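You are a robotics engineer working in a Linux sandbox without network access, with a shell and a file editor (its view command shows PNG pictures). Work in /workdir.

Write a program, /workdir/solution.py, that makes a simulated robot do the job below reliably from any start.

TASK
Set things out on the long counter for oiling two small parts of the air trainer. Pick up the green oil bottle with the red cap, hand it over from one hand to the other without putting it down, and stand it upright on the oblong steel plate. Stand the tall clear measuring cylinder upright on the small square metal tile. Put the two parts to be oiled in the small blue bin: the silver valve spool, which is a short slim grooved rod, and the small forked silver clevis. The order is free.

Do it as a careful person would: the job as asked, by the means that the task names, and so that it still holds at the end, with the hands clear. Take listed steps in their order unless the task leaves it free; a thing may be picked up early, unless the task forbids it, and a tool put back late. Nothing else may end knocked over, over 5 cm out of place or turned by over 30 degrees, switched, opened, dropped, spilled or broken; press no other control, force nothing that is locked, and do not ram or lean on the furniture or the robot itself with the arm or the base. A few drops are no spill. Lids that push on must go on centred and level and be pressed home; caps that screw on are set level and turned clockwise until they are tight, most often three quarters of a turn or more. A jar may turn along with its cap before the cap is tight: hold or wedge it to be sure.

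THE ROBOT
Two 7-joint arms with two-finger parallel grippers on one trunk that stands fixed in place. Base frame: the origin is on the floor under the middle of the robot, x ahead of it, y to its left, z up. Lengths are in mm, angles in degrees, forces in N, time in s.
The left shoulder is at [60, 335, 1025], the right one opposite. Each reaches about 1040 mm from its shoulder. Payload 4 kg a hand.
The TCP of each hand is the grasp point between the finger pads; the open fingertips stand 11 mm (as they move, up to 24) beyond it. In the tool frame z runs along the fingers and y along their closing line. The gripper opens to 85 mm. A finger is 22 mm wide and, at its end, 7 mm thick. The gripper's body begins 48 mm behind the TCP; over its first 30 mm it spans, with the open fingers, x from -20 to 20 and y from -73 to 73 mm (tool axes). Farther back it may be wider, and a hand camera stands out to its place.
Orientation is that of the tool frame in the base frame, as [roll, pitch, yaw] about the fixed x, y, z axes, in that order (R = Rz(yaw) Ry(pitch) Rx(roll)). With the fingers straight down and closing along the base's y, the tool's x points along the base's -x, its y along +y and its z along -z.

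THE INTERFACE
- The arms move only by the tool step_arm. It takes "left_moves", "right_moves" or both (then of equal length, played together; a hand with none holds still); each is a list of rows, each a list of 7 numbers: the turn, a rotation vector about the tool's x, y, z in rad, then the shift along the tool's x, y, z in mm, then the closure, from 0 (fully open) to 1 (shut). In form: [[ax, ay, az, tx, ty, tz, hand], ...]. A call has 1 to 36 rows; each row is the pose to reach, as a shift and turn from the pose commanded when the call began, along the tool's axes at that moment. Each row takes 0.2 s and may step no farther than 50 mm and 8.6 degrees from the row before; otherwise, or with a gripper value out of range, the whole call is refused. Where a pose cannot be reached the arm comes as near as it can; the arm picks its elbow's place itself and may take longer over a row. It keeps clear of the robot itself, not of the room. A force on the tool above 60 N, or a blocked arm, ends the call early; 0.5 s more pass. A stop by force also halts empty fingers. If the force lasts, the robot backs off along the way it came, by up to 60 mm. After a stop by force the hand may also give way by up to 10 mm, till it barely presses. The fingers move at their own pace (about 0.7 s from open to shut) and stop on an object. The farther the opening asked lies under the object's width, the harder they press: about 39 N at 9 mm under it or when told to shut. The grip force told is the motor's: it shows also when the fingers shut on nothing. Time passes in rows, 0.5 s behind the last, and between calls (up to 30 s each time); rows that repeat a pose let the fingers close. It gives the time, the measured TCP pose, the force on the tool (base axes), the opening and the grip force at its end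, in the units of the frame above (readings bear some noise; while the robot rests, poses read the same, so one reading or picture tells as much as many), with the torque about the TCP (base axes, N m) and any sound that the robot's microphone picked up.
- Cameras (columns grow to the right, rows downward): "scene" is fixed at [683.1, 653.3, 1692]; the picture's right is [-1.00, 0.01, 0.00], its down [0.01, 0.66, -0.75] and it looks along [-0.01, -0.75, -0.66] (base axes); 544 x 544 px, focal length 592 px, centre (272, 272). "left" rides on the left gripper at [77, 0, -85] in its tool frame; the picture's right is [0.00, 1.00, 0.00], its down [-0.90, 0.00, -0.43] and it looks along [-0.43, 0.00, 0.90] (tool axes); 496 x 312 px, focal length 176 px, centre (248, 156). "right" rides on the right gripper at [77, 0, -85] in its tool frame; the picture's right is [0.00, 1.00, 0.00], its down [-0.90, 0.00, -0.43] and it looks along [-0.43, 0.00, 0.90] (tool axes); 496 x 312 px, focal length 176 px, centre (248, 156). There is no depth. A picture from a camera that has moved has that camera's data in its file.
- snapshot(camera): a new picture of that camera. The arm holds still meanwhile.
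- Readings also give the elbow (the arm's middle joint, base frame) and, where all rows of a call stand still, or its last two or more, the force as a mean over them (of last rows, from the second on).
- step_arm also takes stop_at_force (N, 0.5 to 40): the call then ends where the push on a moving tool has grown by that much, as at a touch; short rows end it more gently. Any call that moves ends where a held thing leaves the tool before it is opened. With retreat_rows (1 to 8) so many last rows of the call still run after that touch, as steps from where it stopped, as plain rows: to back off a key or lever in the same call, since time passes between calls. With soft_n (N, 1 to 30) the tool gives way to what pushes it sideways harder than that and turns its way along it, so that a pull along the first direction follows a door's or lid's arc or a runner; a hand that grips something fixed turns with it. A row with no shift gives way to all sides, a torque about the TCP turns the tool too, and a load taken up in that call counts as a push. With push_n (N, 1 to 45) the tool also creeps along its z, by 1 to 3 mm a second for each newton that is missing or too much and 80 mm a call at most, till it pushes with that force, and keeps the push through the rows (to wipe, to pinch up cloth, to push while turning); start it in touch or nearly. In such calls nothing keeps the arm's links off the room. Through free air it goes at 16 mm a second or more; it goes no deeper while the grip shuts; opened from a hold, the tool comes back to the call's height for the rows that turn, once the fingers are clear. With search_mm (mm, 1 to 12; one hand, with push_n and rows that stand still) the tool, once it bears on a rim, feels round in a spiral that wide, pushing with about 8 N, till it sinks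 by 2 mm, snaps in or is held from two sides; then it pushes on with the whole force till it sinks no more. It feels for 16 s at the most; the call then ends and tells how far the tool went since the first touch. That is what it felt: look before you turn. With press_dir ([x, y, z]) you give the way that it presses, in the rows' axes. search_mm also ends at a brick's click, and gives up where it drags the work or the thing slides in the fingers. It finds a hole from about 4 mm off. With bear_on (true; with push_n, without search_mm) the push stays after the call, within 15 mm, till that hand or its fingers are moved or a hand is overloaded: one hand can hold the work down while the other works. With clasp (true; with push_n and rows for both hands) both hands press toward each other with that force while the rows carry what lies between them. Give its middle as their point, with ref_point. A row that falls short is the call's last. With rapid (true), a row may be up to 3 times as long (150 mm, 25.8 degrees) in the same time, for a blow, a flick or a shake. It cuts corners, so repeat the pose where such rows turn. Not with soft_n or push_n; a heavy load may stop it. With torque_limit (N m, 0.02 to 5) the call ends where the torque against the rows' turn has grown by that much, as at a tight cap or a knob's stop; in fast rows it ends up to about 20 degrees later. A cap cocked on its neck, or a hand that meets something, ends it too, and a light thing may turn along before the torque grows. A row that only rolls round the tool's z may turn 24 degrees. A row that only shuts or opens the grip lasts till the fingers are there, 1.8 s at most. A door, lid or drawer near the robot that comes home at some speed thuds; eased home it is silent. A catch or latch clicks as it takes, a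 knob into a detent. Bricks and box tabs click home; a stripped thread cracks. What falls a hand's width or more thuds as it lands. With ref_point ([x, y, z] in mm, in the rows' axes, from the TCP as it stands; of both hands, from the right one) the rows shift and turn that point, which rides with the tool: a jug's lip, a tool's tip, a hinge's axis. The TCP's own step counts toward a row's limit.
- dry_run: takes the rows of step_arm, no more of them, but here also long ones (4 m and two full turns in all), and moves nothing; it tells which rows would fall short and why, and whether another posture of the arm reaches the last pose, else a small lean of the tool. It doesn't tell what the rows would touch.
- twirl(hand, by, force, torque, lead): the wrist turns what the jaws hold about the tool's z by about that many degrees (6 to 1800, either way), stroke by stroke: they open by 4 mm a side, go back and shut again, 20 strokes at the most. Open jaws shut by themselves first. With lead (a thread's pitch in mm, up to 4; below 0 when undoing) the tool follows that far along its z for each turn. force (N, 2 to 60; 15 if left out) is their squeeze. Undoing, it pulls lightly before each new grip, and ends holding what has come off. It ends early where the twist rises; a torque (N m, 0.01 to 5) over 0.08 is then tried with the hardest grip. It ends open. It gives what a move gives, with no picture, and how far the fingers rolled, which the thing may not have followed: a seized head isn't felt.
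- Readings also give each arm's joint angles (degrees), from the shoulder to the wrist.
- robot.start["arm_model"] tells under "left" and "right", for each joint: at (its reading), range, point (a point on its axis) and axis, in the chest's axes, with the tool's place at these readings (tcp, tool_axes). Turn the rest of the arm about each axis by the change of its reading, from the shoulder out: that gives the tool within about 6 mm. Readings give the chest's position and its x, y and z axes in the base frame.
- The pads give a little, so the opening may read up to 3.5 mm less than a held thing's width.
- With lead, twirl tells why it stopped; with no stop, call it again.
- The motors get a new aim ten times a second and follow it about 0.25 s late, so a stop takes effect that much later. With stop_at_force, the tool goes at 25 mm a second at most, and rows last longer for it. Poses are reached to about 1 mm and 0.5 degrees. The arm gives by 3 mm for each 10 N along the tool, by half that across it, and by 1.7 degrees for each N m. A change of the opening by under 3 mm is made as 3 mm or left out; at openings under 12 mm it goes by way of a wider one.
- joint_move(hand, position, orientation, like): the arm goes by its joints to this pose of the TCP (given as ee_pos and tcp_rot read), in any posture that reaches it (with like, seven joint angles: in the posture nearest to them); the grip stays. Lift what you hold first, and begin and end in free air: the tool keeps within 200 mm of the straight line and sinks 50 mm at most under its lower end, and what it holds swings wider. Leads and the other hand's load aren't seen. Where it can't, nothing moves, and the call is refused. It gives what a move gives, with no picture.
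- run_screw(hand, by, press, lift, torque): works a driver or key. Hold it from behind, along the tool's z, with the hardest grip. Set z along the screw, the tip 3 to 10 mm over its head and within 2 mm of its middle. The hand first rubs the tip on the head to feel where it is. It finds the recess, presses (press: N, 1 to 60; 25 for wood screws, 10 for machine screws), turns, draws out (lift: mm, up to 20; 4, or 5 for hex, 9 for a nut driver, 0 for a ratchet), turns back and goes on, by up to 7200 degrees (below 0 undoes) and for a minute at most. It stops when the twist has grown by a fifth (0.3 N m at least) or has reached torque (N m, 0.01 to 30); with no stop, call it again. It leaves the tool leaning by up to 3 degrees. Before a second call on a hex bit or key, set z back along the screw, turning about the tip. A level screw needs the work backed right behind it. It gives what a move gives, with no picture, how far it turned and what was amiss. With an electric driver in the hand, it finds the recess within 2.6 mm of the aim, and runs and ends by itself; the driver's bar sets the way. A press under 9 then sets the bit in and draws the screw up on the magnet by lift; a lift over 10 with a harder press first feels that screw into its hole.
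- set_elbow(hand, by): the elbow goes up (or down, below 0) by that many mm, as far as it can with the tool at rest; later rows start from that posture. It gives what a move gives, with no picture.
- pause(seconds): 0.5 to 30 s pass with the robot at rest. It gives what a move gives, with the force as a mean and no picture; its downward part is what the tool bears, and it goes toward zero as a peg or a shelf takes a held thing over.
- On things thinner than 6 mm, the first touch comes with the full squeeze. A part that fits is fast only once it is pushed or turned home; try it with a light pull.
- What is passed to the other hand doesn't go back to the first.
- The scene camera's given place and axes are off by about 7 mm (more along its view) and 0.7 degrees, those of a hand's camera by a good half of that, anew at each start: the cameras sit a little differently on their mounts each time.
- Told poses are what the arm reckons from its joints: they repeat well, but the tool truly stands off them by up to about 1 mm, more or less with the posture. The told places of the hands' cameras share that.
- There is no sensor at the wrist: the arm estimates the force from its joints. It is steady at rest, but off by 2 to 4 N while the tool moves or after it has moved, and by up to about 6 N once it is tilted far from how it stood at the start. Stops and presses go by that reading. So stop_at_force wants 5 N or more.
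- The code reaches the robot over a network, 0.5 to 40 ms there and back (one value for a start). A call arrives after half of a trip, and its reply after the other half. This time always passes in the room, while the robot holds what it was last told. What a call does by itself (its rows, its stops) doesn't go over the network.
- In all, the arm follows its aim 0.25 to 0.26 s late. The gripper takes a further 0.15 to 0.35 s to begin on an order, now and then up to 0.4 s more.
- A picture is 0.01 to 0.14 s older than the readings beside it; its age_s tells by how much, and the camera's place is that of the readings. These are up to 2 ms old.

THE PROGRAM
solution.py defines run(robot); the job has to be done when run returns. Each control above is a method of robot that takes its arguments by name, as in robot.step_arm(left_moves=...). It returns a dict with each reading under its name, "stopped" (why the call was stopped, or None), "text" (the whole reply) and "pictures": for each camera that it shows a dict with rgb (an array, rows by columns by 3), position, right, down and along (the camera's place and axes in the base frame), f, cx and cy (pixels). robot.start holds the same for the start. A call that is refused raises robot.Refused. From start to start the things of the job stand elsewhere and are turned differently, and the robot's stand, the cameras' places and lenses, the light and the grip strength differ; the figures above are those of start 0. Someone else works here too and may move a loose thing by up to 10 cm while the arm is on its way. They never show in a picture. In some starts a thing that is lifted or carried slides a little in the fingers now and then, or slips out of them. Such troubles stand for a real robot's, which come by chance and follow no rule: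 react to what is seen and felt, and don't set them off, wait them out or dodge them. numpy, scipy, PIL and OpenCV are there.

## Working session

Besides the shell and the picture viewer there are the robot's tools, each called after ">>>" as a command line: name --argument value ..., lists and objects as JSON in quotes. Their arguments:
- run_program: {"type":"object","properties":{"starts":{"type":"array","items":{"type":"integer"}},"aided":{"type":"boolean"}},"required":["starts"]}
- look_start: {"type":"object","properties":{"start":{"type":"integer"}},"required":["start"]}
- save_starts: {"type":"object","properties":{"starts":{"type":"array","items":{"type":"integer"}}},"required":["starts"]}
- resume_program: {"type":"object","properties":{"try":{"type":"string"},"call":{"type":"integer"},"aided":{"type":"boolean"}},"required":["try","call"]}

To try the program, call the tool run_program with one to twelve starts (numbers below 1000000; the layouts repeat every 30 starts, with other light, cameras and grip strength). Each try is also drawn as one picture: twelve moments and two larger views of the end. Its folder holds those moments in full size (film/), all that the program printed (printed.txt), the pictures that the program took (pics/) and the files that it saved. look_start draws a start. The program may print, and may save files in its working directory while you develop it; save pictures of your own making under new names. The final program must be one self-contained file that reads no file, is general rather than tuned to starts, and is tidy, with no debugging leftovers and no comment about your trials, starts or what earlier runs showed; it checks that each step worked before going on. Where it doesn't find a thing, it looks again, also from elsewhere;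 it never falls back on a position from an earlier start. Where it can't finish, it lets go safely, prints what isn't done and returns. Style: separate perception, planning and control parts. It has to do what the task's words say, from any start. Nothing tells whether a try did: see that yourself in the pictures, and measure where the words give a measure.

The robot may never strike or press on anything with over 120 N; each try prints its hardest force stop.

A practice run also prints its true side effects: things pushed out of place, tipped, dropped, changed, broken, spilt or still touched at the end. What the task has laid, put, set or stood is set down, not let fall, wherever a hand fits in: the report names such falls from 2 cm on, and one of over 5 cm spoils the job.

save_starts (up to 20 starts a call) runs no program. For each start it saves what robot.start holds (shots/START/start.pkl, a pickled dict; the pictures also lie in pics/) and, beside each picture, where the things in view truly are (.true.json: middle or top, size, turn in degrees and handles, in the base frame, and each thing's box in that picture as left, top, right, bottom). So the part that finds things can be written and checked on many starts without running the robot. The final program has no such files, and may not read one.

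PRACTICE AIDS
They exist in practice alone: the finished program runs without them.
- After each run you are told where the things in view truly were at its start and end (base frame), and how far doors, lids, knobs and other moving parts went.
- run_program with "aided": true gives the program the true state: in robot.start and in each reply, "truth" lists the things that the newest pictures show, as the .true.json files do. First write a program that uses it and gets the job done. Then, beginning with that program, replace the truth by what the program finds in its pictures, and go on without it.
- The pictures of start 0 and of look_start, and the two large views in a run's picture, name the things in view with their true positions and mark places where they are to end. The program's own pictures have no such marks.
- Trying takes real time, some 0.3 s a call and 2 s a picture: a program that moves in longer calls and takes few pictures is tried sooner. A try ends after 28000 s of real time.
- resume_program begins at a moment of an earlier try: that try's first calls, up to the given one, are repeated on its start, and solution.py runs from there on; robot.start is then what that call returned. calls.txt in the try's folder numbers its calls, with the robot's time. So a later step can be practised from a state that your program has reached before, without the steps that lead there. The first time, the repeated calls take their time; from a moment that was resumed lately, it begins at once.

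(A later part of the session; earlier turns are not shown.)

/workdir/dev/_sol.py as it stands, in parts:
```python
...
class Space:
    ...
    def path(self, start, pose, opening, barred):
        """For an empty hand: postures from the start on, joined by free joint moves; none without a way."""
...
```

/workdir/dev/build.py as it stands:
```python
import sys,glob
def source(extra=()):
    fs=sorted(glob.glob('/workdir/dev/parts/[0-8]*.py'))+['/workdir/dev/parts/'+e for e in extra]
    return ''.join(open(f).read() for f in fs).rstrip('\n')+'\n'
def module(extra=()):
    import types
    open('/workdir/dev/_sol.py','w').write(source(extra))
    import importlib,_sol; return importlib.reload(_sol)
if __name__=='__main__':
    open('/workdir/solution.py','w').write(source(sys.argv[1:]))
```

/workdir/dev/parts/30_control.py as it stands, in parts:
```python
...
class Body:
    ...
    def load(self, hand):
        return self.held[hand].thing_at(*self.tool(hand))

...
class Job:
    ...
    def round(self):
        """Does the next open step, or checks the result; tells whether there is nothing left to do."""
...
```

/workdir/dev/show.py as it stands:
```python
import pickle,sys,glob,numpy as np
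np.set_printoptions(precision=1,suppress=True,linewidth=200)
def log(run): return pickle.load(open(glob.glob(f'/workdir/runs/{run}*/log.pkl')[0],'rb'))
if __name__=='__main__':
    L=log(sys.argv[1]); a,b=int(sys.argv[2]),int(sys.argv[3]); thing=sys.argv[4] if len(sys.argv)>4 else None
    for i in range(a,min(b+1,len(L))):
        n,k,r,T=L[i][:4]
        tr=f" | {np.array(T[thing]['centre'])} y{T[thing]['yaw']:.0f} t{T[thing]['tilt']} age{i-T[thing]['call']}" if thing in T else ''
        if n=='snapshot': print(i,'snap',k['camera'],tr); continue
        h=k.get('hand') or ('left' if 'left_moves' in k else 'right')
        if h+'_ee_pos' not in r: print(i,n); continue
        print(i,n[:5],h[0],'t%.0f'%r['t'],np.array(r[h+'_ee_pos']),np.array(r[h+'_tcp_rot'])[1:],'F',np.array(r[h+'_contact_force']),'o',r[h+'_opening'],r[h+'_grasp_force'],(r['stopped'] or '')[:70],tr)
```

```bash
cd /workdir/dev; python3 show.py 009_start6 204 228 clevis | grep -v snap | cut -c1-200; python3 show.py 009_start6 258 272 clevis | grep -v snap| cut -c1-200;  python3 show.py 009_start6 320 332 clevis | grep -v snap| cut -c1-200; python3 show.py 009_start6 366 377 clevis | grep -v snap| cut -c1-200; python3 show.py 009_start6 410 432 clevis | grep -v snap| cut -c1-200; for a in "12 228 243 spool" "13 198 211 clevis" "13 274 286 spool"; do set -- $a; echo; python3 show.py 009_start$1 $2 $3 $4 | grep -v snap | cut -c1-200; done
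```

```text
206 joint l t261 [591.3 -32.  974.3] [-0.8 46.3] F [-0.2 -0.5  1. ] o 43.9 0.0   | [468.  -8. 910.] y-74 t0 age0
210 joint l t266 [ 472.3  -25.8 1012. ] [-10.  104.9] F [-1.   1.9  0.9] o 43.9 0.1   | [468.  -8. 910.] y-74 t0 age0
214 step_ l t270 [469.5 -16.6 962.6] [-10.  105.1] F [-1.   0.9  0.9] o 43.9 0.0   | [468.  -8. 910.] y-74 t0 age0
218 step_ l t272 [467.9  -8.4 927.7] [-10. 109.] F [0.1 0.3 1.1] o 43.9 0.0   | [468.  -8. 910.] y-74 t0 age0
219 step_ l t274 [468.5  -8.9 928.9] [-10. 109.] F [0.2 0.5 1.3] o 24.8 0.0   | [468.  -8. 910.] y-74 t0 age0
220 step_ l t276 [468.6  -8.9 928.9] [-10. 109.] F [0.4 0.6 1.4] o 20.1 26.5   | [468.  -7. 910.] y-71 t0 age0
221 step_ l t277 [468.6  -9.1 956.7] [-10. 109.] F [-0.7  0.6  0.9] o 20.1 26.9   | [468.  -7. 938.] y-71 t0 age0
225 step_ l t280 [ 469.9  -13.7 1003.4] [ -9.9 104.3] F [-1.5 -0.3  2.8] o 9.5 0.1 stopped in row 6 (left hand): the held thing left the tool; the comman  | [563.   5. 911.] y-10 t90 age0
226 step_ l t281 [ 469.9  -13.7 1003.3] [ -9.9 104.3] F [-1.7 -0.3  2.9] o 19.7 0.0   | [563.   5. 910.] y-9 t90 age0
227 step_ l t284 [ 470.   -13.8 1133.5] [ -9.8 104.3] F [-1.4  1.   0.5] o 19.7 0.1   | [563.   5. 910.] y-9 t90 age0
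259 joint l t340 [ 562.1    5.3 1008.2] [  0.3 -98.6] F [-1.2  1.2  2.1] o 75.1 0.1   | [563.   5. 910.] y-9 t90 age0
263 step_ l t344 [562.    5.4 957.4] [ -0.3 -98.5] F [-1.1  1.3  2.7] o 75.1 0.2   | [563.   5. 910.] y-9 t90 age0
267 step_ l t348 [562.6   5.3 923.8] [ -0.3 -99. ] F [-1.5  0.9  2.4] o 75.1 0.1   | [563.   5. 910.] y-9 t90 age0
268 step_ l t350 [562.8   5.8 924.1] [  0. -99.] F [-2.   0.8  2. ] o 56.4 0.0   | [563.   5. 910.] y-9 t90 age0
269 step_ l t351 [562.8   5.8 924.3] [  0. -99.] F [-1.9  0.9  2.3] o 50.7 27.0   | [563.   5. 910.] y-9 t90 age0
270 step_ l t352 [561.9   5.6 952.7] [  0. -99.] F [-1.  -0.4  1.7] o 40.5 0.1 stopped in row 4 (left hand): the held thing left the tool; the comman  | [562.   5. 910.] y-9 t90 age0
271 step_ l t354 [561.9   5.6 952.5] [  0. -99.] F [-0.7 -0.1  1.6] o 51.3 0.1   | [562.   5. 910.] y-9 t90 age0
272 step_ l t357 [ 561.9    5.9 1082.6] [  0. -99.] F [-2.   0.3  1.6] o 51.3 0.1   | [562.   5. 910.] y-9 t90 age0
322 step_ l t435 [610.3 -53.  963.3] [-9.9 -3.9] F [0.4 0.2 1.6] o 44.5 0.1   | [619. -53. 910.] y-5 t90 age0
326 step_ l t439 [616.9 -53.2 928.1] [-9.9 -3.9] F [-1.1 -0.7  2.3] o 44.5 0.2   | [619. -53. 910.] y-5 t90 age0
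327 step_ l t440 [616.9 -53.  927.9] [-10.2  -4.3] F [-1.5 -0.7  1.8] o 25.2 0.0   | [619. -53. 910.] y-5 t90 age0
328 step_ l t442 [616.9 -53.  927.9] [-10.2  -4.3] F [-1.5 -0.6  2. ] o 20.1 28.0   | [619. -54. 910.] y-5 t90 age0
329 step_ l t443 [616.5 -52.9 956.8] [-10.3  -4.3] F [-1.2  0.6  1.3] o 8.8 0.1 stopped in row 4 (left hand): the held thing left the tool; the comman  | [620. -54. 910.] y-4 t90 age0
330 step_ l t445 [616.5 -53.  956.8] [-10.2  -4.3] F [-1.1  0.5  1.5] o 19.7 0.0   | [620. -54. 910.] y-4 t90 age0
331 step_ l t447 [ 616.3  -53.  1086.5] [-10.2  -4.3] F [-0.3  0.2  2.4] o 19.7 0.0   | [620. -54. 910.] y-4 t90 age0
368 step_ l t502 [610.7 -53.  963. ] [-9.8 -4.6] F [-1.4  0.2  2.3] o 44.5 0.1   | [620. -54. 910.] y-4 t90 age0
372 step_ l t507 [616.6 -54.5 928.6] [-10.   -4.7] F [-0.5 -0.8  2. ] o 44.5 0.0   | [620. -54. 910.] y-4 t90 age0
373 step_ l t508 [616.5 -54.4 928.7] [-10.5  -4.7] F [-1.   0.3  1.9] o 25.2 0.0   | [620. -54. 910.] y-4 t90 age0
374 step_ l t510 [616.5 -54.4 928.8] [-10.5  -4.7] F [-1.3  0.5  1.8] o 20.1 28.0   | [620. -55. 910.] y-4 t90 age0
375 step_ l t511 [616.3 -54.4 957. ] [-10.5  -4.6] F [-0.9  0.5  1.5] o 8.5 0.0 stopped in row 4 (left hand): the held thing left the tool; the comman  | [618. -55. 910.] y-5 t90 age0
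376 step_ l t513 [616.3 -54.4 957. ] [-10.5  -4.6] F [-1.   0.4  1.6] o 19.7 0.1   | [618. -55. 910.] y-5 t90 age0
377 step_ l t516 [ 616.4  -54.7 1085.7] [-10.4  -4.7] F [-0.5  1.3  2.1] o 19.7 0.0   | [618. -55. 910.] y-5 t90 age0
410 joint l t567 [ 599.8  -54.1 1012. ] [-10.   -6.2] F [-1.1  0.9  0.9] o 44.5 0.0   | [618. -55. 910.] y-5 t90 age0
414 step_ l t572 [609.4 -52.7 962.1] [-9.9 -7.1] F [-0.6 -1.3  2.3] o 44.5 0.1   | [618. -55. 910.] y-5 t90 age0
418 step_ l t576 [614.9 -57.4 928.6] [-10.   -2.3] F [-0.2  0.5  1.5] o 44.5 0.0   | [618. -55. 910.] y-5 t90 age0
419 step_ l t578 [615.  -57.4 928.8] [-10.   -2.3] F [-0.1  0.9  1.6] o 25.5 0.3   | [618. -56. 910.] y-5 t90 age0
420 step_ l t579 [615.1 -57.4 929. ] [-10.   -2.3] F [-0.1  1.1  1.7] o 20.1 27.8   | [617. -58. 910.] y-2 t90 age0
421 step_ l t580 [614.8 -56.9 957.4] [-10.   -2.3] F [-1.  -0.4  1.1] o 20.1 27.8   | [617. -57. 938.] y-2 t90 age0
425 step_ l t586 [ 511.  -130.3 1006.6] [-10.4 -34.3] F [-0.1 -0.5  1.1] o 8.8 0.1 stopped in row 15 (left hand): the held thing left the tool; the comma  | [ 510. -131.  913.] y-91 t0 age0
426 step_ l t588 [ 510.7 -130.4 1006.6] [-10.4 -34.3] F [ 0.1 -0.4  1.2] o 20.1 0.0   | [ 510. -131.  913.] y-91 t0 age0
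427 step_ l t590 [ 511.5 -130.1 1136.2] [-10.4 -34.3] F [-1.4  0.1  2.4] o 20.1 0.1   | [ 510. -131.  913.] y-91 t0 age0
431 joint l t595 [ 525.3  218.3 1237. ] [-18.8 -27.1] F [-0.3  1.   2.2] o 20.1 0.1   | [ 510. -131.  913.] y-91 t0 age0
432 joint l t597 [ 359.5  379.7 1230.4] [-35.  -14.9] F [ 0.7 -1.3  2.3] o 20.1 0.0   | [ 510. -131.  913.] y-91 t0 age0

230 step_ l t294 [ 760.5  207.7 1027.5] [-30.1   0.4] F [ 0.5 -1.2 -0.3] o 85.3 0.2   | [780. 208. 983.] y-90 t0 age0
234 step_ l t297 [777.4 208.1 996.6] [-30.    0.1] F [ 0.2  0.1 -0.5] o 85.3 0.0   | [780. 208. 983.] y-90 t0 age0
235 step_ l t298 [778.3 208.3 996.6] [-30.    0.1] F [ 0.2 -0.4 -0.5] o 75.1 0.2   | [780. 208. 983.] y-90 t0 age0
236 step_ l t301 [778.3 208.3 996.8] [-30.1   0.1] F [ 0.4 -0.5  1.1] o 69.9 40.2   | [780. 208. 983.] y-90 t0 age0
237 step_ l t302 [ 778.6  208.3 1023.8] [-30.    0.1] F [-0.4 -0.7 -2. ] o 69.9 40.2   | [ 780.  208. 1010.] y-90 t0 age0
241 step_ l t306 [ 625.2  180.  1006.3] [-22.    3.9] F [ 1.   0.5 -1.4] o 59.3 0.0 stopped in row 14 (left hand): the held thing left the tool; the comma  | [645. 185. 910.] y-86 t3 age0
242 step_ l t307 [ 625.2  180.  1006.3] [-22.    3.9] F [ 0.6  0.3 -2. ] o 69.9 0.0   | [645. 185. 908.] y-86 t2 age0
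243 step_ l t310 [ 625.1  180.3 1136.6] [-22.    3.7] F [ 0.3  0.  -2.8] o 69.9 0.2   | [645. 185. 908.] y-86 t2 age0

198 step_ l t258 [466.8 -15.2 961.8] [  0.1 -84.2] F [ 1.3  2.2 -0.1] o 43.9 0.0   | [465. -17. 910.] y-83 t0 age0
202 step_ l t261 [466.1 -15.9 926.7] [  0.1 -84.2] F [-0.3  0.9 -0.3] o 43.9 0.0   | [465. -17. 910.] y-83 t0 age0
203 step_ l t262 [466.1 -15.9 926.7] [  0.1 -84.2] F [-0.3  0.8 -0.4] o 24.8 0.1   | [465. -17. 910.] y-83 t0 age0
204 step_ l t264 [466.1 -15.9 926.7] [  0.1 -84.2] F [-0.3  0.7 -0.2] o 20.0 28.4   | [466. -18. 910.] y-84 t0 age0
205 step_ l t265 [466.3 -15.6 954.9] [  0.1 -84.2] F [ 1.3  1.  -1.3] o 20.0 28.5   | [466. -17. 938.] y-84 t0 age0
209 step_ l t268 [466.  -15.  993.9] [  0.1 -84.2] F [ 0.8  2.5 -0.5] o 9.9 0.0 stopped in row 4 (left hand): the held thing left the tool; the comman  | [472. -24. 910.] y-83 t0 age0
210 step_ l t269 [466.  -15.  993.9] [  0.1 -84.2] F [ 1.2  2.1 -0.4] o 20.0 0.2   | [472. -24. 910.] y-83 t0 age0
211 step_ l t272 [ 465.9  -14.6 1123.9] [  0.1 -84.2] F [0.  1.5 0. ] o 20.0 0.0   | [472. -24. 910.] y-83 t0 age0

277 step_ l t360 [897.2 322.3 995.5] [-39.9  -1.1] F [-1.7  0.7  1.2] o 85.1 0.1   | [905. 320. 983.] y-90 t0 age0
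278 step_ l t362 [897.2 322.1 996.7] [-39.9  -1.1] F [-1.6  0.7  0.8] o 75.2 0.1   | [905. 320. 983.] y-90 t0 age0
279 step_ l t364 [897.1 322.  996.9] [-39.9  -1.1] F [-1.9  0.2  1.3] o 69.9 29.9   | [905. 322. 983.] y-90 t1 age0
280 step_ l t365 [ 897.1  322.8 1023.9] [-40.1  -0.8] F [-2.   0.1  0.3] o 69.9 30.6   | [ 905.  322. 1010.] y-90 t1 age0
284 step_ l t368 [ 829.2  292.2 1018.3] [-34.3  -1.2] F [-0.8 -0.1  2.5] o 59.1 0.1 stopped in row 7 (left hand): the held thing left the tool; the comman  | [731. 235. 910.] y-89 t145 age0
285 step_ l t370 [ 829.1  292.3 1018.5] [-34.3  -1.1] F [-0.9 -0.2  2.4] o 70.4 0.1   | [612. 231. 908.] y-88 t85 age0
286 step_ l t373 [ 829.1  292.4 1148.3] [-34.3  -1.1] F [-0.6  0.4  1.9] o 70.4 0.1   | [588. 230. 908.] y-88 t84 age0
```

View /workdir/runs/009_start6/film.png

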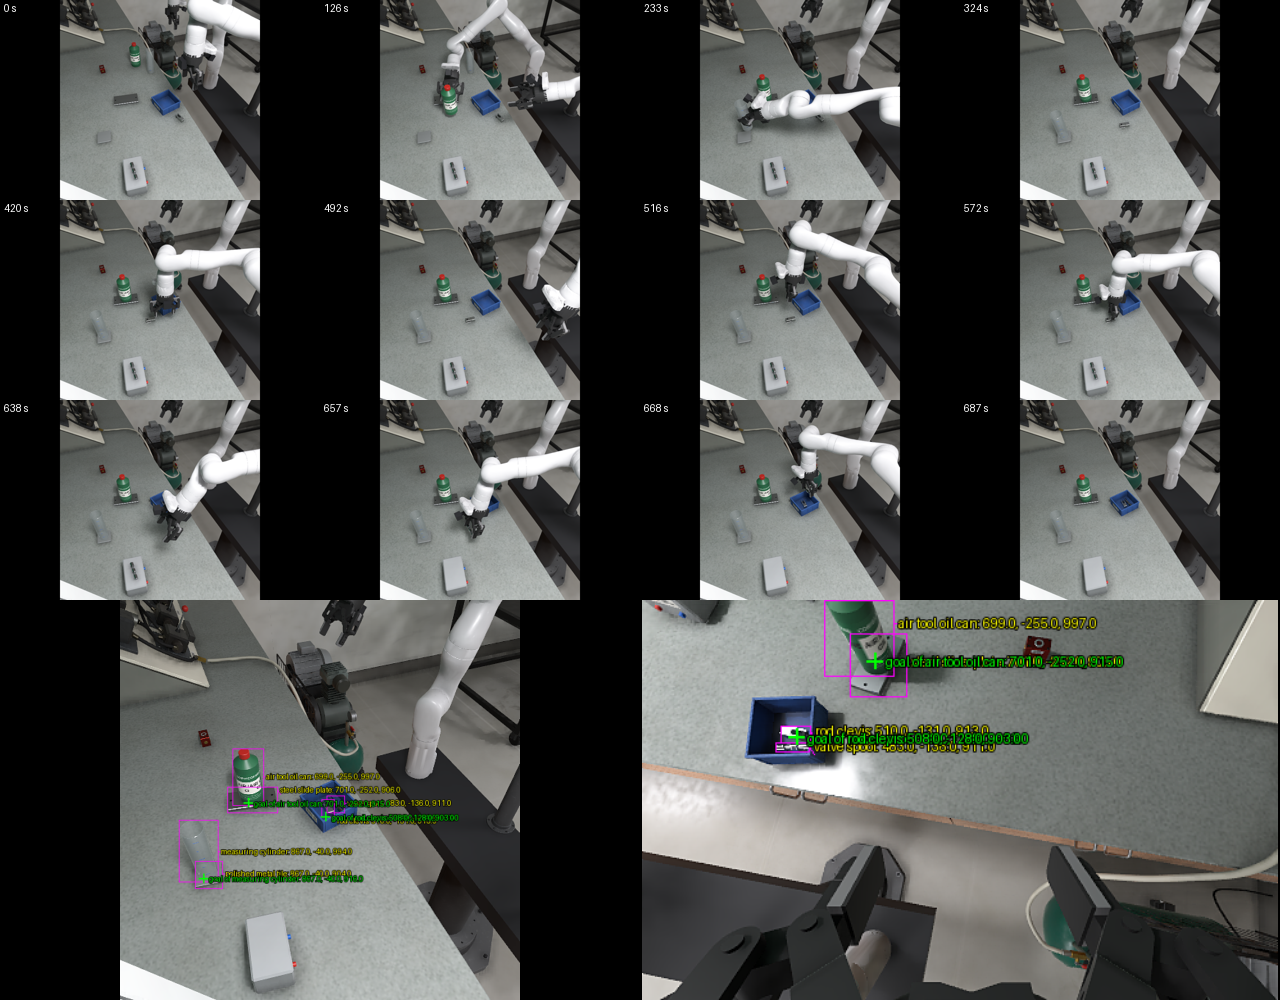

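```bash
cd /workdir/dev; python3 crops.py 009_start6:224:clevis:sl 009_start6:266:clevis:sl 009_start6:325:clevis:sl 009_start6:424:clevis:sl 009_start13:208:clevis:sl 009_start13:283:spool:sl; cat > grips.py <<'E'
import show,sys,glob,os,numpy as np
for r in [os.path.basename(x) for a in sys.argv[1:] for x in sorted(glob.glob('/workdir/runs/'+a))]:
    L=show.pickle.load(open(f'/workdir/runs/{r}/log.pkl','rb')); cur={}; out=[]
    for i,(n,k,rep,T) in enumerate(L):
        if 'left_ee_pos' not in rep: continue
        for h in('left','right'):
            f=rep[h+'_grasp_force']; p=np.array(rep[h+'_ee_pos'])
            if f>10 and h not in cur:
                nm=min((x for x in T if x in('bottle','cylinder','spool','clevis')),key=lambda x:np.linalg.norm(np.array(T[x]['centre'])-p)); cur[h]=[nm,rep['t'],f,0,p,rep[h+'_opening']]
            elif h in cur:
                c=cur[h]; c[3]+=np.linalg.norm(p-c[4]); c[4]=p
                if f<10: out.append('%s%s o%.0f %.0fN %.0fs%s'%(c[0][:3],h[0].upper(),c[5],c[2],rep['t']-c[1],' LOST' if 'left the tool' in (rep['stopped'] or '') else '')); del cur[h]
    print(r,' | '.join(out))
E
python3 grips.py '00[5-9]*'
```

```text
005_start0 botL o67 39N 27s | botR o67 38N 27s | cylL o50 39N 18s | cleR o20 39N 13s
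005_start1 cylR o50 21N 14s | botR o68 21N 28s | botL o67 21N 22s | cleL o51 21N 12s | spoL o70 21N 10s
006_start10 botR o66 43N 27s
006_start3 cylR o51 41N 12s
006_start4 
006_start5 botL o67 25N 28s | botR o67 26N 21s | cylL o50 26N 14s | cleL o20 26N 1s LOST | cleL o20 25N 4s LOST | cleL o20 26N 46s | spoL o70 26N 14s
006_start6 cylL o51 28N 14s | cleL o20 27N 18s | botR o67 28N 23s | botL o68 27N 19s | spoL o70 28N 34s
006_start7 
006_start8 botR o67 43N 33s | botL o69 42N 20s | cleR o51 41N 22s | cylR o50 42N 11s | spoL o70 42N 2s LOST | spoL o70 42N 4s LOST | spoR o70 40N 14s
006_start9 cleL o20 34N 38s | cylL o50 34N 11s | botL o68 34N 22s | botR o68 34N 27s
007_start0 botL o67 39N 44s | botR o68 39N 39s | cylR o50 39N 33s | cleL o20 39N 16s | spoL o70 39N 24s
008_start1 botL o68 20N 43s | botR o66 19N 36s | cylR o49 21N 21s | cleL o51 20N 24s
008_start2 botR o67 34N 40s | botL o68 35N 34s | botR o67 33N 43s | cylR o49 37N 16s | cleL o51 37N 17s | spoL o70 37N 18s
008_start3 botL o68 38N 42s | botR o68 40N 34s | cylR o50 41N 31s | cleR o20 41N 20s | spoL o70 41N 17s
008_start4 botL o67 38N 37s | botR o68 41N 29s | cylL o50 43N 26s | cleL o51 42N 16s | spoL o70 42N 19s
008_start5 botL o68 25N 39s | botR o67 23N 36s | cylL o49 26N 14s LOST | cylL o49 25N 22s | cleL o20 26N 16s | spoL o70 26N 18s
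008_start8 botR o68 40N 43s | botL o68 40N 35s | botL o67 37N 20s | cleR o51 42N 18s | botL o67 37N 26s | cylR o50 42N 30s | spoL o70 42N 24s
009_start1 cleL o51 20N 25s | botL o68 20N 46s | botR o66 19N 40s | cylR o49 21N 26s | spoL o70 21N 15s
009_start10 botR o67 39N 57s | botL o67 38N 35s | cylL o50 45N 26s | cleR o20 43N 26s | spoL o70 42N 22s
009_start11 cylL o50 21N 24s | botR o68 20N 57s | botL o68 20N 39s | cleL o20 21N 23s | spoL o70 20N 20s
009_start12 cylL o50 40N 20s | botL o67 37N 1s | botL o67 34N 37s | botR o68 39N 47s | cleR o20 38N 24s | spoL o70 40N 5s LOST | spoL o16 40N 16s
009_start13 botR o67 27N 52s | botL o68 29N 38s | cylL o49 30N 44s | cleL o20 28N 4s LOST | cleL o20 30N 15s | spoL o70 30N 5s LOST | spoL o16 30N 22s
009_start6 botR o67 27N 57s | botL o66 24N 34s | cylL o50 28N 44s | cleL o20 26N 4s LOST | cleL o51 27N 1s LOST | cleL o20 28N 1s LOST | cleL o20 28N 1s LOST | cleL o20 28N 7s LOST | spoL o70 28N 26s
009_start7 botR o67 32N 38s | botL o67 29N 39s | cylL o49 34N 24s | cleL o20 34N 20s | spoL o16 34N 20s
009_start9 cleL o20 34N 20s | cylL o50 34N 20s | botL o68 32N 46s | botR o68 32N 39s | spoL o70 33N 17s
```

View /workdir/dev/m0.png

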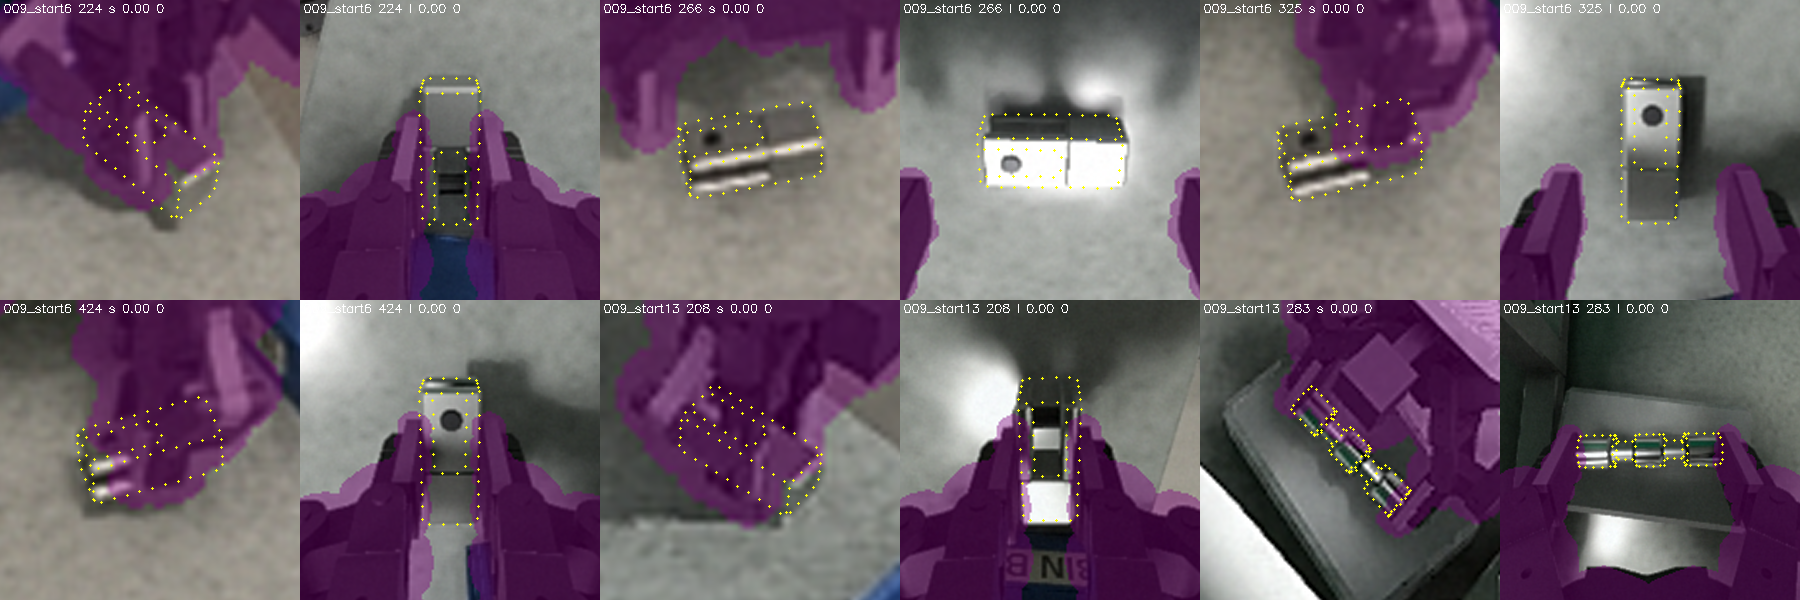

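```bash
cd /workdir/dev; cat > losses.py <<'E'
import show,sys,glob,os,numpy as np
for r in [os.path.basename(x) for a in sys.argv[1:] for x in sorted(glob.glob('/workdir/runs/'+a))]:
    L=show.pickle.load(open(f'/workdir/runs/{r}/log.pkl','rb')); rd=L[0][2]; grab={}
    for i,(n,k,rep,T) in enumerate(L):
        if 'left_ee_pos' not in rep: continue
        for h in('left','right'):
            p=np.array(rep[h+'_ee_pos'])
            if rep[h+'_grasp_force']>10 and rd[h+'_grasp_force']<=10: grab[h]=(min((x for x in T if x in('bottle','cylinder','spool','clevis')),key=lambda x:np.linalg.norm(np.array(T[x]['centre'])-p)),p)
            if 'left the tool' in (rep['stopped'] or '') and rep[h+'_grasp_force']<10 and rd[h+'_grasp_force']>10:
                nm=grab[h][0]; e=L[min(i+14,len(L)-1)][3][nm]
                print(r,i,nm,'grabbed',grab[h][1],'lost',p,'ends',np.array(e['centre']),e['yaw'],e['tilt'],'supply',np.array(T.get('supply',{}).get('centre',[0])) if nm=='spool' else '')
        rd=rep
E
python3 losses.py '00[5-9]*'; grep -n "spool\|supply" /workdir/runs/009_start7/printed.txt | head -3; python3 - <<'E'
import pickle,glob,numpy as np
for r in sorted(glob.glob('/workdir/runs/00[789]*/looks.pkl')):
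    lk=pickle.load(open(r,'rb'))[0]['before']; s=lk['supply']; print(r.split('/')[3][4:],s[1][:2].round(),round(np.degrees(np.arctan2(s[2][1],s[2][0]))),lk['spool'][1][:2].round(),'bin',lk['bin'][1][:2].round())
E
```

```text
006_start5 108 clevis grabbed [463.5  76.1 927.4] lost [462.6  75.8 954.7] ends [462.  76. 910.] -168.0 0 supply 
006_start5 128 clevis grabbed [462.2  76.  927.4] lost [481.7  76.7 971.3] ends [468.  67. 910.] -116.0 0 supply 
006_start8 138 spool grabbed [825.6 202.9 996.1] lost [ 825.7  203.4 1024.6] ends [832. 202. 983.] -89.0 0 supply [826. 203. 937.]
006_start8 158 spool grabbed [826.9 201.5 997.1] lost [ 719.2   76.3 1044.9] ends [722.  84. 908.] -104.0 23 supply [826. 203. 937.]
008_start5 152 cylinder grabbed [ 636.5 -363.3  994.3] lost [ 701.4  -83.1 1094. ] ends [ 697. -114.  985.] 70.0 0 supply 
009_start12 241 spool grabbed [778.3 208.3 996.8] lost [ 625.2  180.  1006.3] ends [645. 185. 908.] -86.0 2 supply [776. 209. 937.]
009_start13 209 clevis grabbed [466.1 -15.9 926.7] lost [466.  -15.  993.9] ends [472. -24. 910.] -83.0 0 supply 
009_start13 284 spool grabbed [897.1 322.  996.9] lost [ 829.2  292.2 1018.3] ends [588. 230. 908.] -88.0 84 supply [901. 321. 937.]
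009_start6 225 clevis grabbed [468.6  -8.9 928.9] lost [ 469.9  -13.7 1003.4] ends [563.   5. 910.] -9.0 90 supply 
009_start6 270 clevis grabbed [562.8   5.8 924.3] lost [561.9   5.6 952.7] ends [562.   5. 910.] -9.0 90 supply 
009_start6 329 clevis grabbed [616.9 -53.  927.9] lost [616.5 -52.9 956.8] ends [620. -54. 910.] -4.0 90 supply 
009_start6 375 clevis grabbed [616.5 -54.4 928.8] lost [616.3 -54.4 957. ] ends [618. -55. 910.] -5.0 90 supply 
009_start6 425 clevis grabbed [615.1 -57.4 929. ] lost [ 511.  -130.3 1006.6] ends [ 510. -131.  913.] -91.0 0 supply 
7:213 spool l 19 
start0 [826. 270.] 81 [826. 269.] bin [472.  40.]
start1 [879. 319.] 81 [879. 317.] bin [720. 204.]
start2 [902. 272.] 82 [902. 270.] bin [649. 177.]
start3 [778. 189.] 82 [780. 189.] bin [592. 114.]
start4 [860. 320.] 82 [860. 318.] bin [639. 172.]
start5 [831. 370.] 81 [832. 370.] bin [620. 129.]
start8 [827. 204.] 82 [829. 202.] bin [535. -65.]
start1 [879. 318.] 81 [878. 316.] bin [720. 204.]
start10 [880. 271.] 82 [881. 270.] bin [585.  84.]
start11 [927. 320.] 82 [929. 320.] bin [662. 214.]
start12 [778. 208.] 82 [779. 208.] bin [481. 156.]
start13 [904. 322.] 82 [905. 322.] bin [456. 121.]
start6 [778. 217.] 82 [780. 217.] bin [ 498. -132.]
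start7 [668. 323.] 82 [670. 321.] bin [476.  -4.]
start9 [706. 320.] 82 [706. 320.] bin [572. 152.]
```

```bash
cd /workdir/dev; cat t_plan.py | head -40; cat data.py | head -30
```

```text
import build,truth,time,sys,numpy as np
S=build.module(); np.set_printoptions(precision=0,suppress=True,linewidth=200)
def setup(s):
    d,seen=truth.load(s); T={}
    for n,t in seen.items():
        if n in truth.NAMES and 'centre' in t: T[truth.NAMES[n]]=S.Thing(truth.NAMES[n],np.array(t['centre'],float),S.UP if truth.NAMES[n] in S.PROFILES else S.level(float(t['yaw'])))
    if 'bin' not in T and 'bin blue' in seen: T['bin']=S.Thing('bin',np.array([*seen['bin blue']['top'][:2],925.]),S.level(float(seen['bin blue']['yaw'])))
    if 'bin' not in T:
        import show; t=show.log('005_start1')[19][3]['bin']; T['bin']=S.Thing('bin',np.array(t['centre'],float),S.level(float(t['yaw'])))
    sp=T['spool'].centre
    T['supply']=S.Thing('supply',np.array([*sp[:2],937.5]),S.level(-98.))
    T.setdefault('valve',S.Thing('valve',np.array([sp[0],sp[1]-800,918]),S.level(-90.)))
    return {h:S.Arm(d['arm_model'][h],np.array(d['chest position'])) for h in S.HANDS},T
def one(s):
    arms,T=setup(s); P=S.Planner(arms,T); todo=list(S.GOALS); out=f'{s}: '; t0=time.time()
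    parked={h:np.vstack(arms[h].balls(arms[h].inverse(S.PARKED[h]),85)) for h in S.HANDS}
    def haul(h,g,a,b,sup):
        sp=P.space(h,g.name,parked[S.OTHER[h]]); q=arms[h].inverse(a); t=time.time(); r=sp.haul(q,a,b,g,sup)
        if r is None:
            routes=sp.routes(a,b,g); tracks = np.concatenate([np.linspace(routes[:, i], routes[:, i + 1], count, False, axis=1) for i, count in enumerate((3, 12, 12, 3))] + [routes[:, 4:]], 1)
            Q=arms[h].follow(q,tracks); room=sp.spare_room(Q,g.width,g,12); miss=S.length(arms[h].forward(Q)[0]-tracks[...,:3]).max(-1); sl=arms[h].slack(Q)[:,3:].min((-1,-2)); mo=arms[h].moment(Q,S.WEIGHTS[g.name])[:,3:].max(-1)
            print(a,b,q,arms[h].inverse(b),(room>0).sum(),(miss<12).sum(),(sl>1).sum(),(mo<34.5).sum(),len(room)); i=room.argmax(); print(room[i],miss[i],sl[i],mo[i]); print(Q[i][::3]); print(sp.clearance(Q[i],g.width,g))
            return ' NOHAUL'
        tr=r; Q=arms[h].follow(q,tr[None])[0]
        return ' [%.0f z%.0f]'%(S.length(np.diff(r[:,:3],axis=0)).sum(),r[:,2].max()-g.hang(b[4])-900)
    while todo:
        c=P.next_take(todo)
        if not c: out+=' STUCK '+str(todo); break
        n=c.grip.name; h=c.hand; g=c.grip; out+=f' | {n[:3]} {h[0]} {c.score:.0f}'; d=P.draw(h,P.things[n]); a=S.raised(c.pose+d,28); out+=' DRAW%.0f'%S.length(d) if S.length(d) else ''
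        if c.aside: l=P.stand(h,g,c.aside); out+=' ASIDE %s'%c.aside.centre[:2]+haul(h,g,a,S.raised(l.pose,50),None); P=P.having(c.aside); continue
        if c.leave.hand!=h:
            m=P.meeting(c,a)
            if not m: out+=' NOMEET'; break
            out+=' h%.0f meet %.0f'%(g.height,m.score)+haul(h,g,a,m.pose,None)
            b=g.thing_at(m.pose[:3],S.tool_axes(*m.pose[3:])); ob=np.vstack(arms[h].balls(arms[h].inverse(m.pose),g.width)); h=S.OTHER[h]
            r=P.take_over(h,g,b,ob); g=r.grip
            if not r: out+=' NOREC'; break
            out+=' rec %.0f %.0f p%.0f'%(r.score,r.pose[3],r.pose[4]); a=r.pose
        if n in S.PROFILES: l=P.onto_goal(h,g,a[3]); out+=haul(h,g,a,S.raised(l.pose,38),S.GOALS[n])
        else: l=P.into_bin(h,g,a[3]); out+=' drop %.0f'%(l.pose[2]-903-g.hang(l.pose[4]))+haul(h,g,a,S.raised(l.pose,75),'bin')
import show,numpy as np,pickle,os
from scipy.spatial.transform import Rotation as R
def truth(S,T):
    return {n:S.Thing(n,np.array(t['centre'],float),S.UP if n in S.PROFILES and t['tilt']<60 else S.level(float(t['yaw']))) for n,t in T.items()}
def views(S,run,upto=None):
    """list of (call, View, truth, reading)"""
    L=show.log(run); st=L[0][2]; chest=np.array(st['chest position'])
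    arms={h:S.Arm(st['arm_model'][h],chest) for h in S.HANDS}; rd=st; out=[]
    for i,(n,k,r,T) in enumerate(L[:upto]):
        if 'left_ee_pos' in r: rd=r
        if n=='snapshot':
            balls=np.vstack([np.vstack(arms[h].balls(np.array(rd[h+'_joint angles']),rd[h+'_opening'])) for h in S.HANDS])
            out.append((i,S.View(k['camera'],r['pictures'][k['camera']],balls),T,rd))
    return out
def calibrated(S,run,n=9,upto=None):
    V=views(S,run,upto); f=f'/tmp/cal_{run}.pkl'
    if os.path.exists(f): E=pickle.load(open(f,'rb'))
    else: E=S.calibrate([v[1] for v in V[:n]]); pickle.dump(E,open(f,'wb'))
    for v in V: v[1].remount(E[v[1].camera]); v[1].__dict__.pop('free',None)
    return V,E
def draw(S,view,things,scale=2,base=None):
    import cv2
    im=(view.rgb if base is None else base).astype('u1').copy(); im[~view.free]=im[~view.free]//2+np.array([60,0,60],'u1')
    im=cv2.resize(im,None,fx=scale,fy=scale,interpolation=cv2.INTER_CUBIC)
    for t in things:
        sh=S.SHAPES[t.name]; fr=S.frames_of(sh,t.centre,t.axis,view); seen=sh.outline(((view.position-t.centre)@fr)[None])[2][0]
        c,r,d=view.project(S.outline_points(t,view)[seen])
        for u in zip(c,r):
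            x,y=((np.array(u)+.5)*scale-.5).round().astype(int)
            if 0<=x<im.shape[1] and 0<=y<im.shape[0]: cv2.circle(im,(int(x),int(y)),0 if scale<3 else 1,(255,255,0),-1)
```

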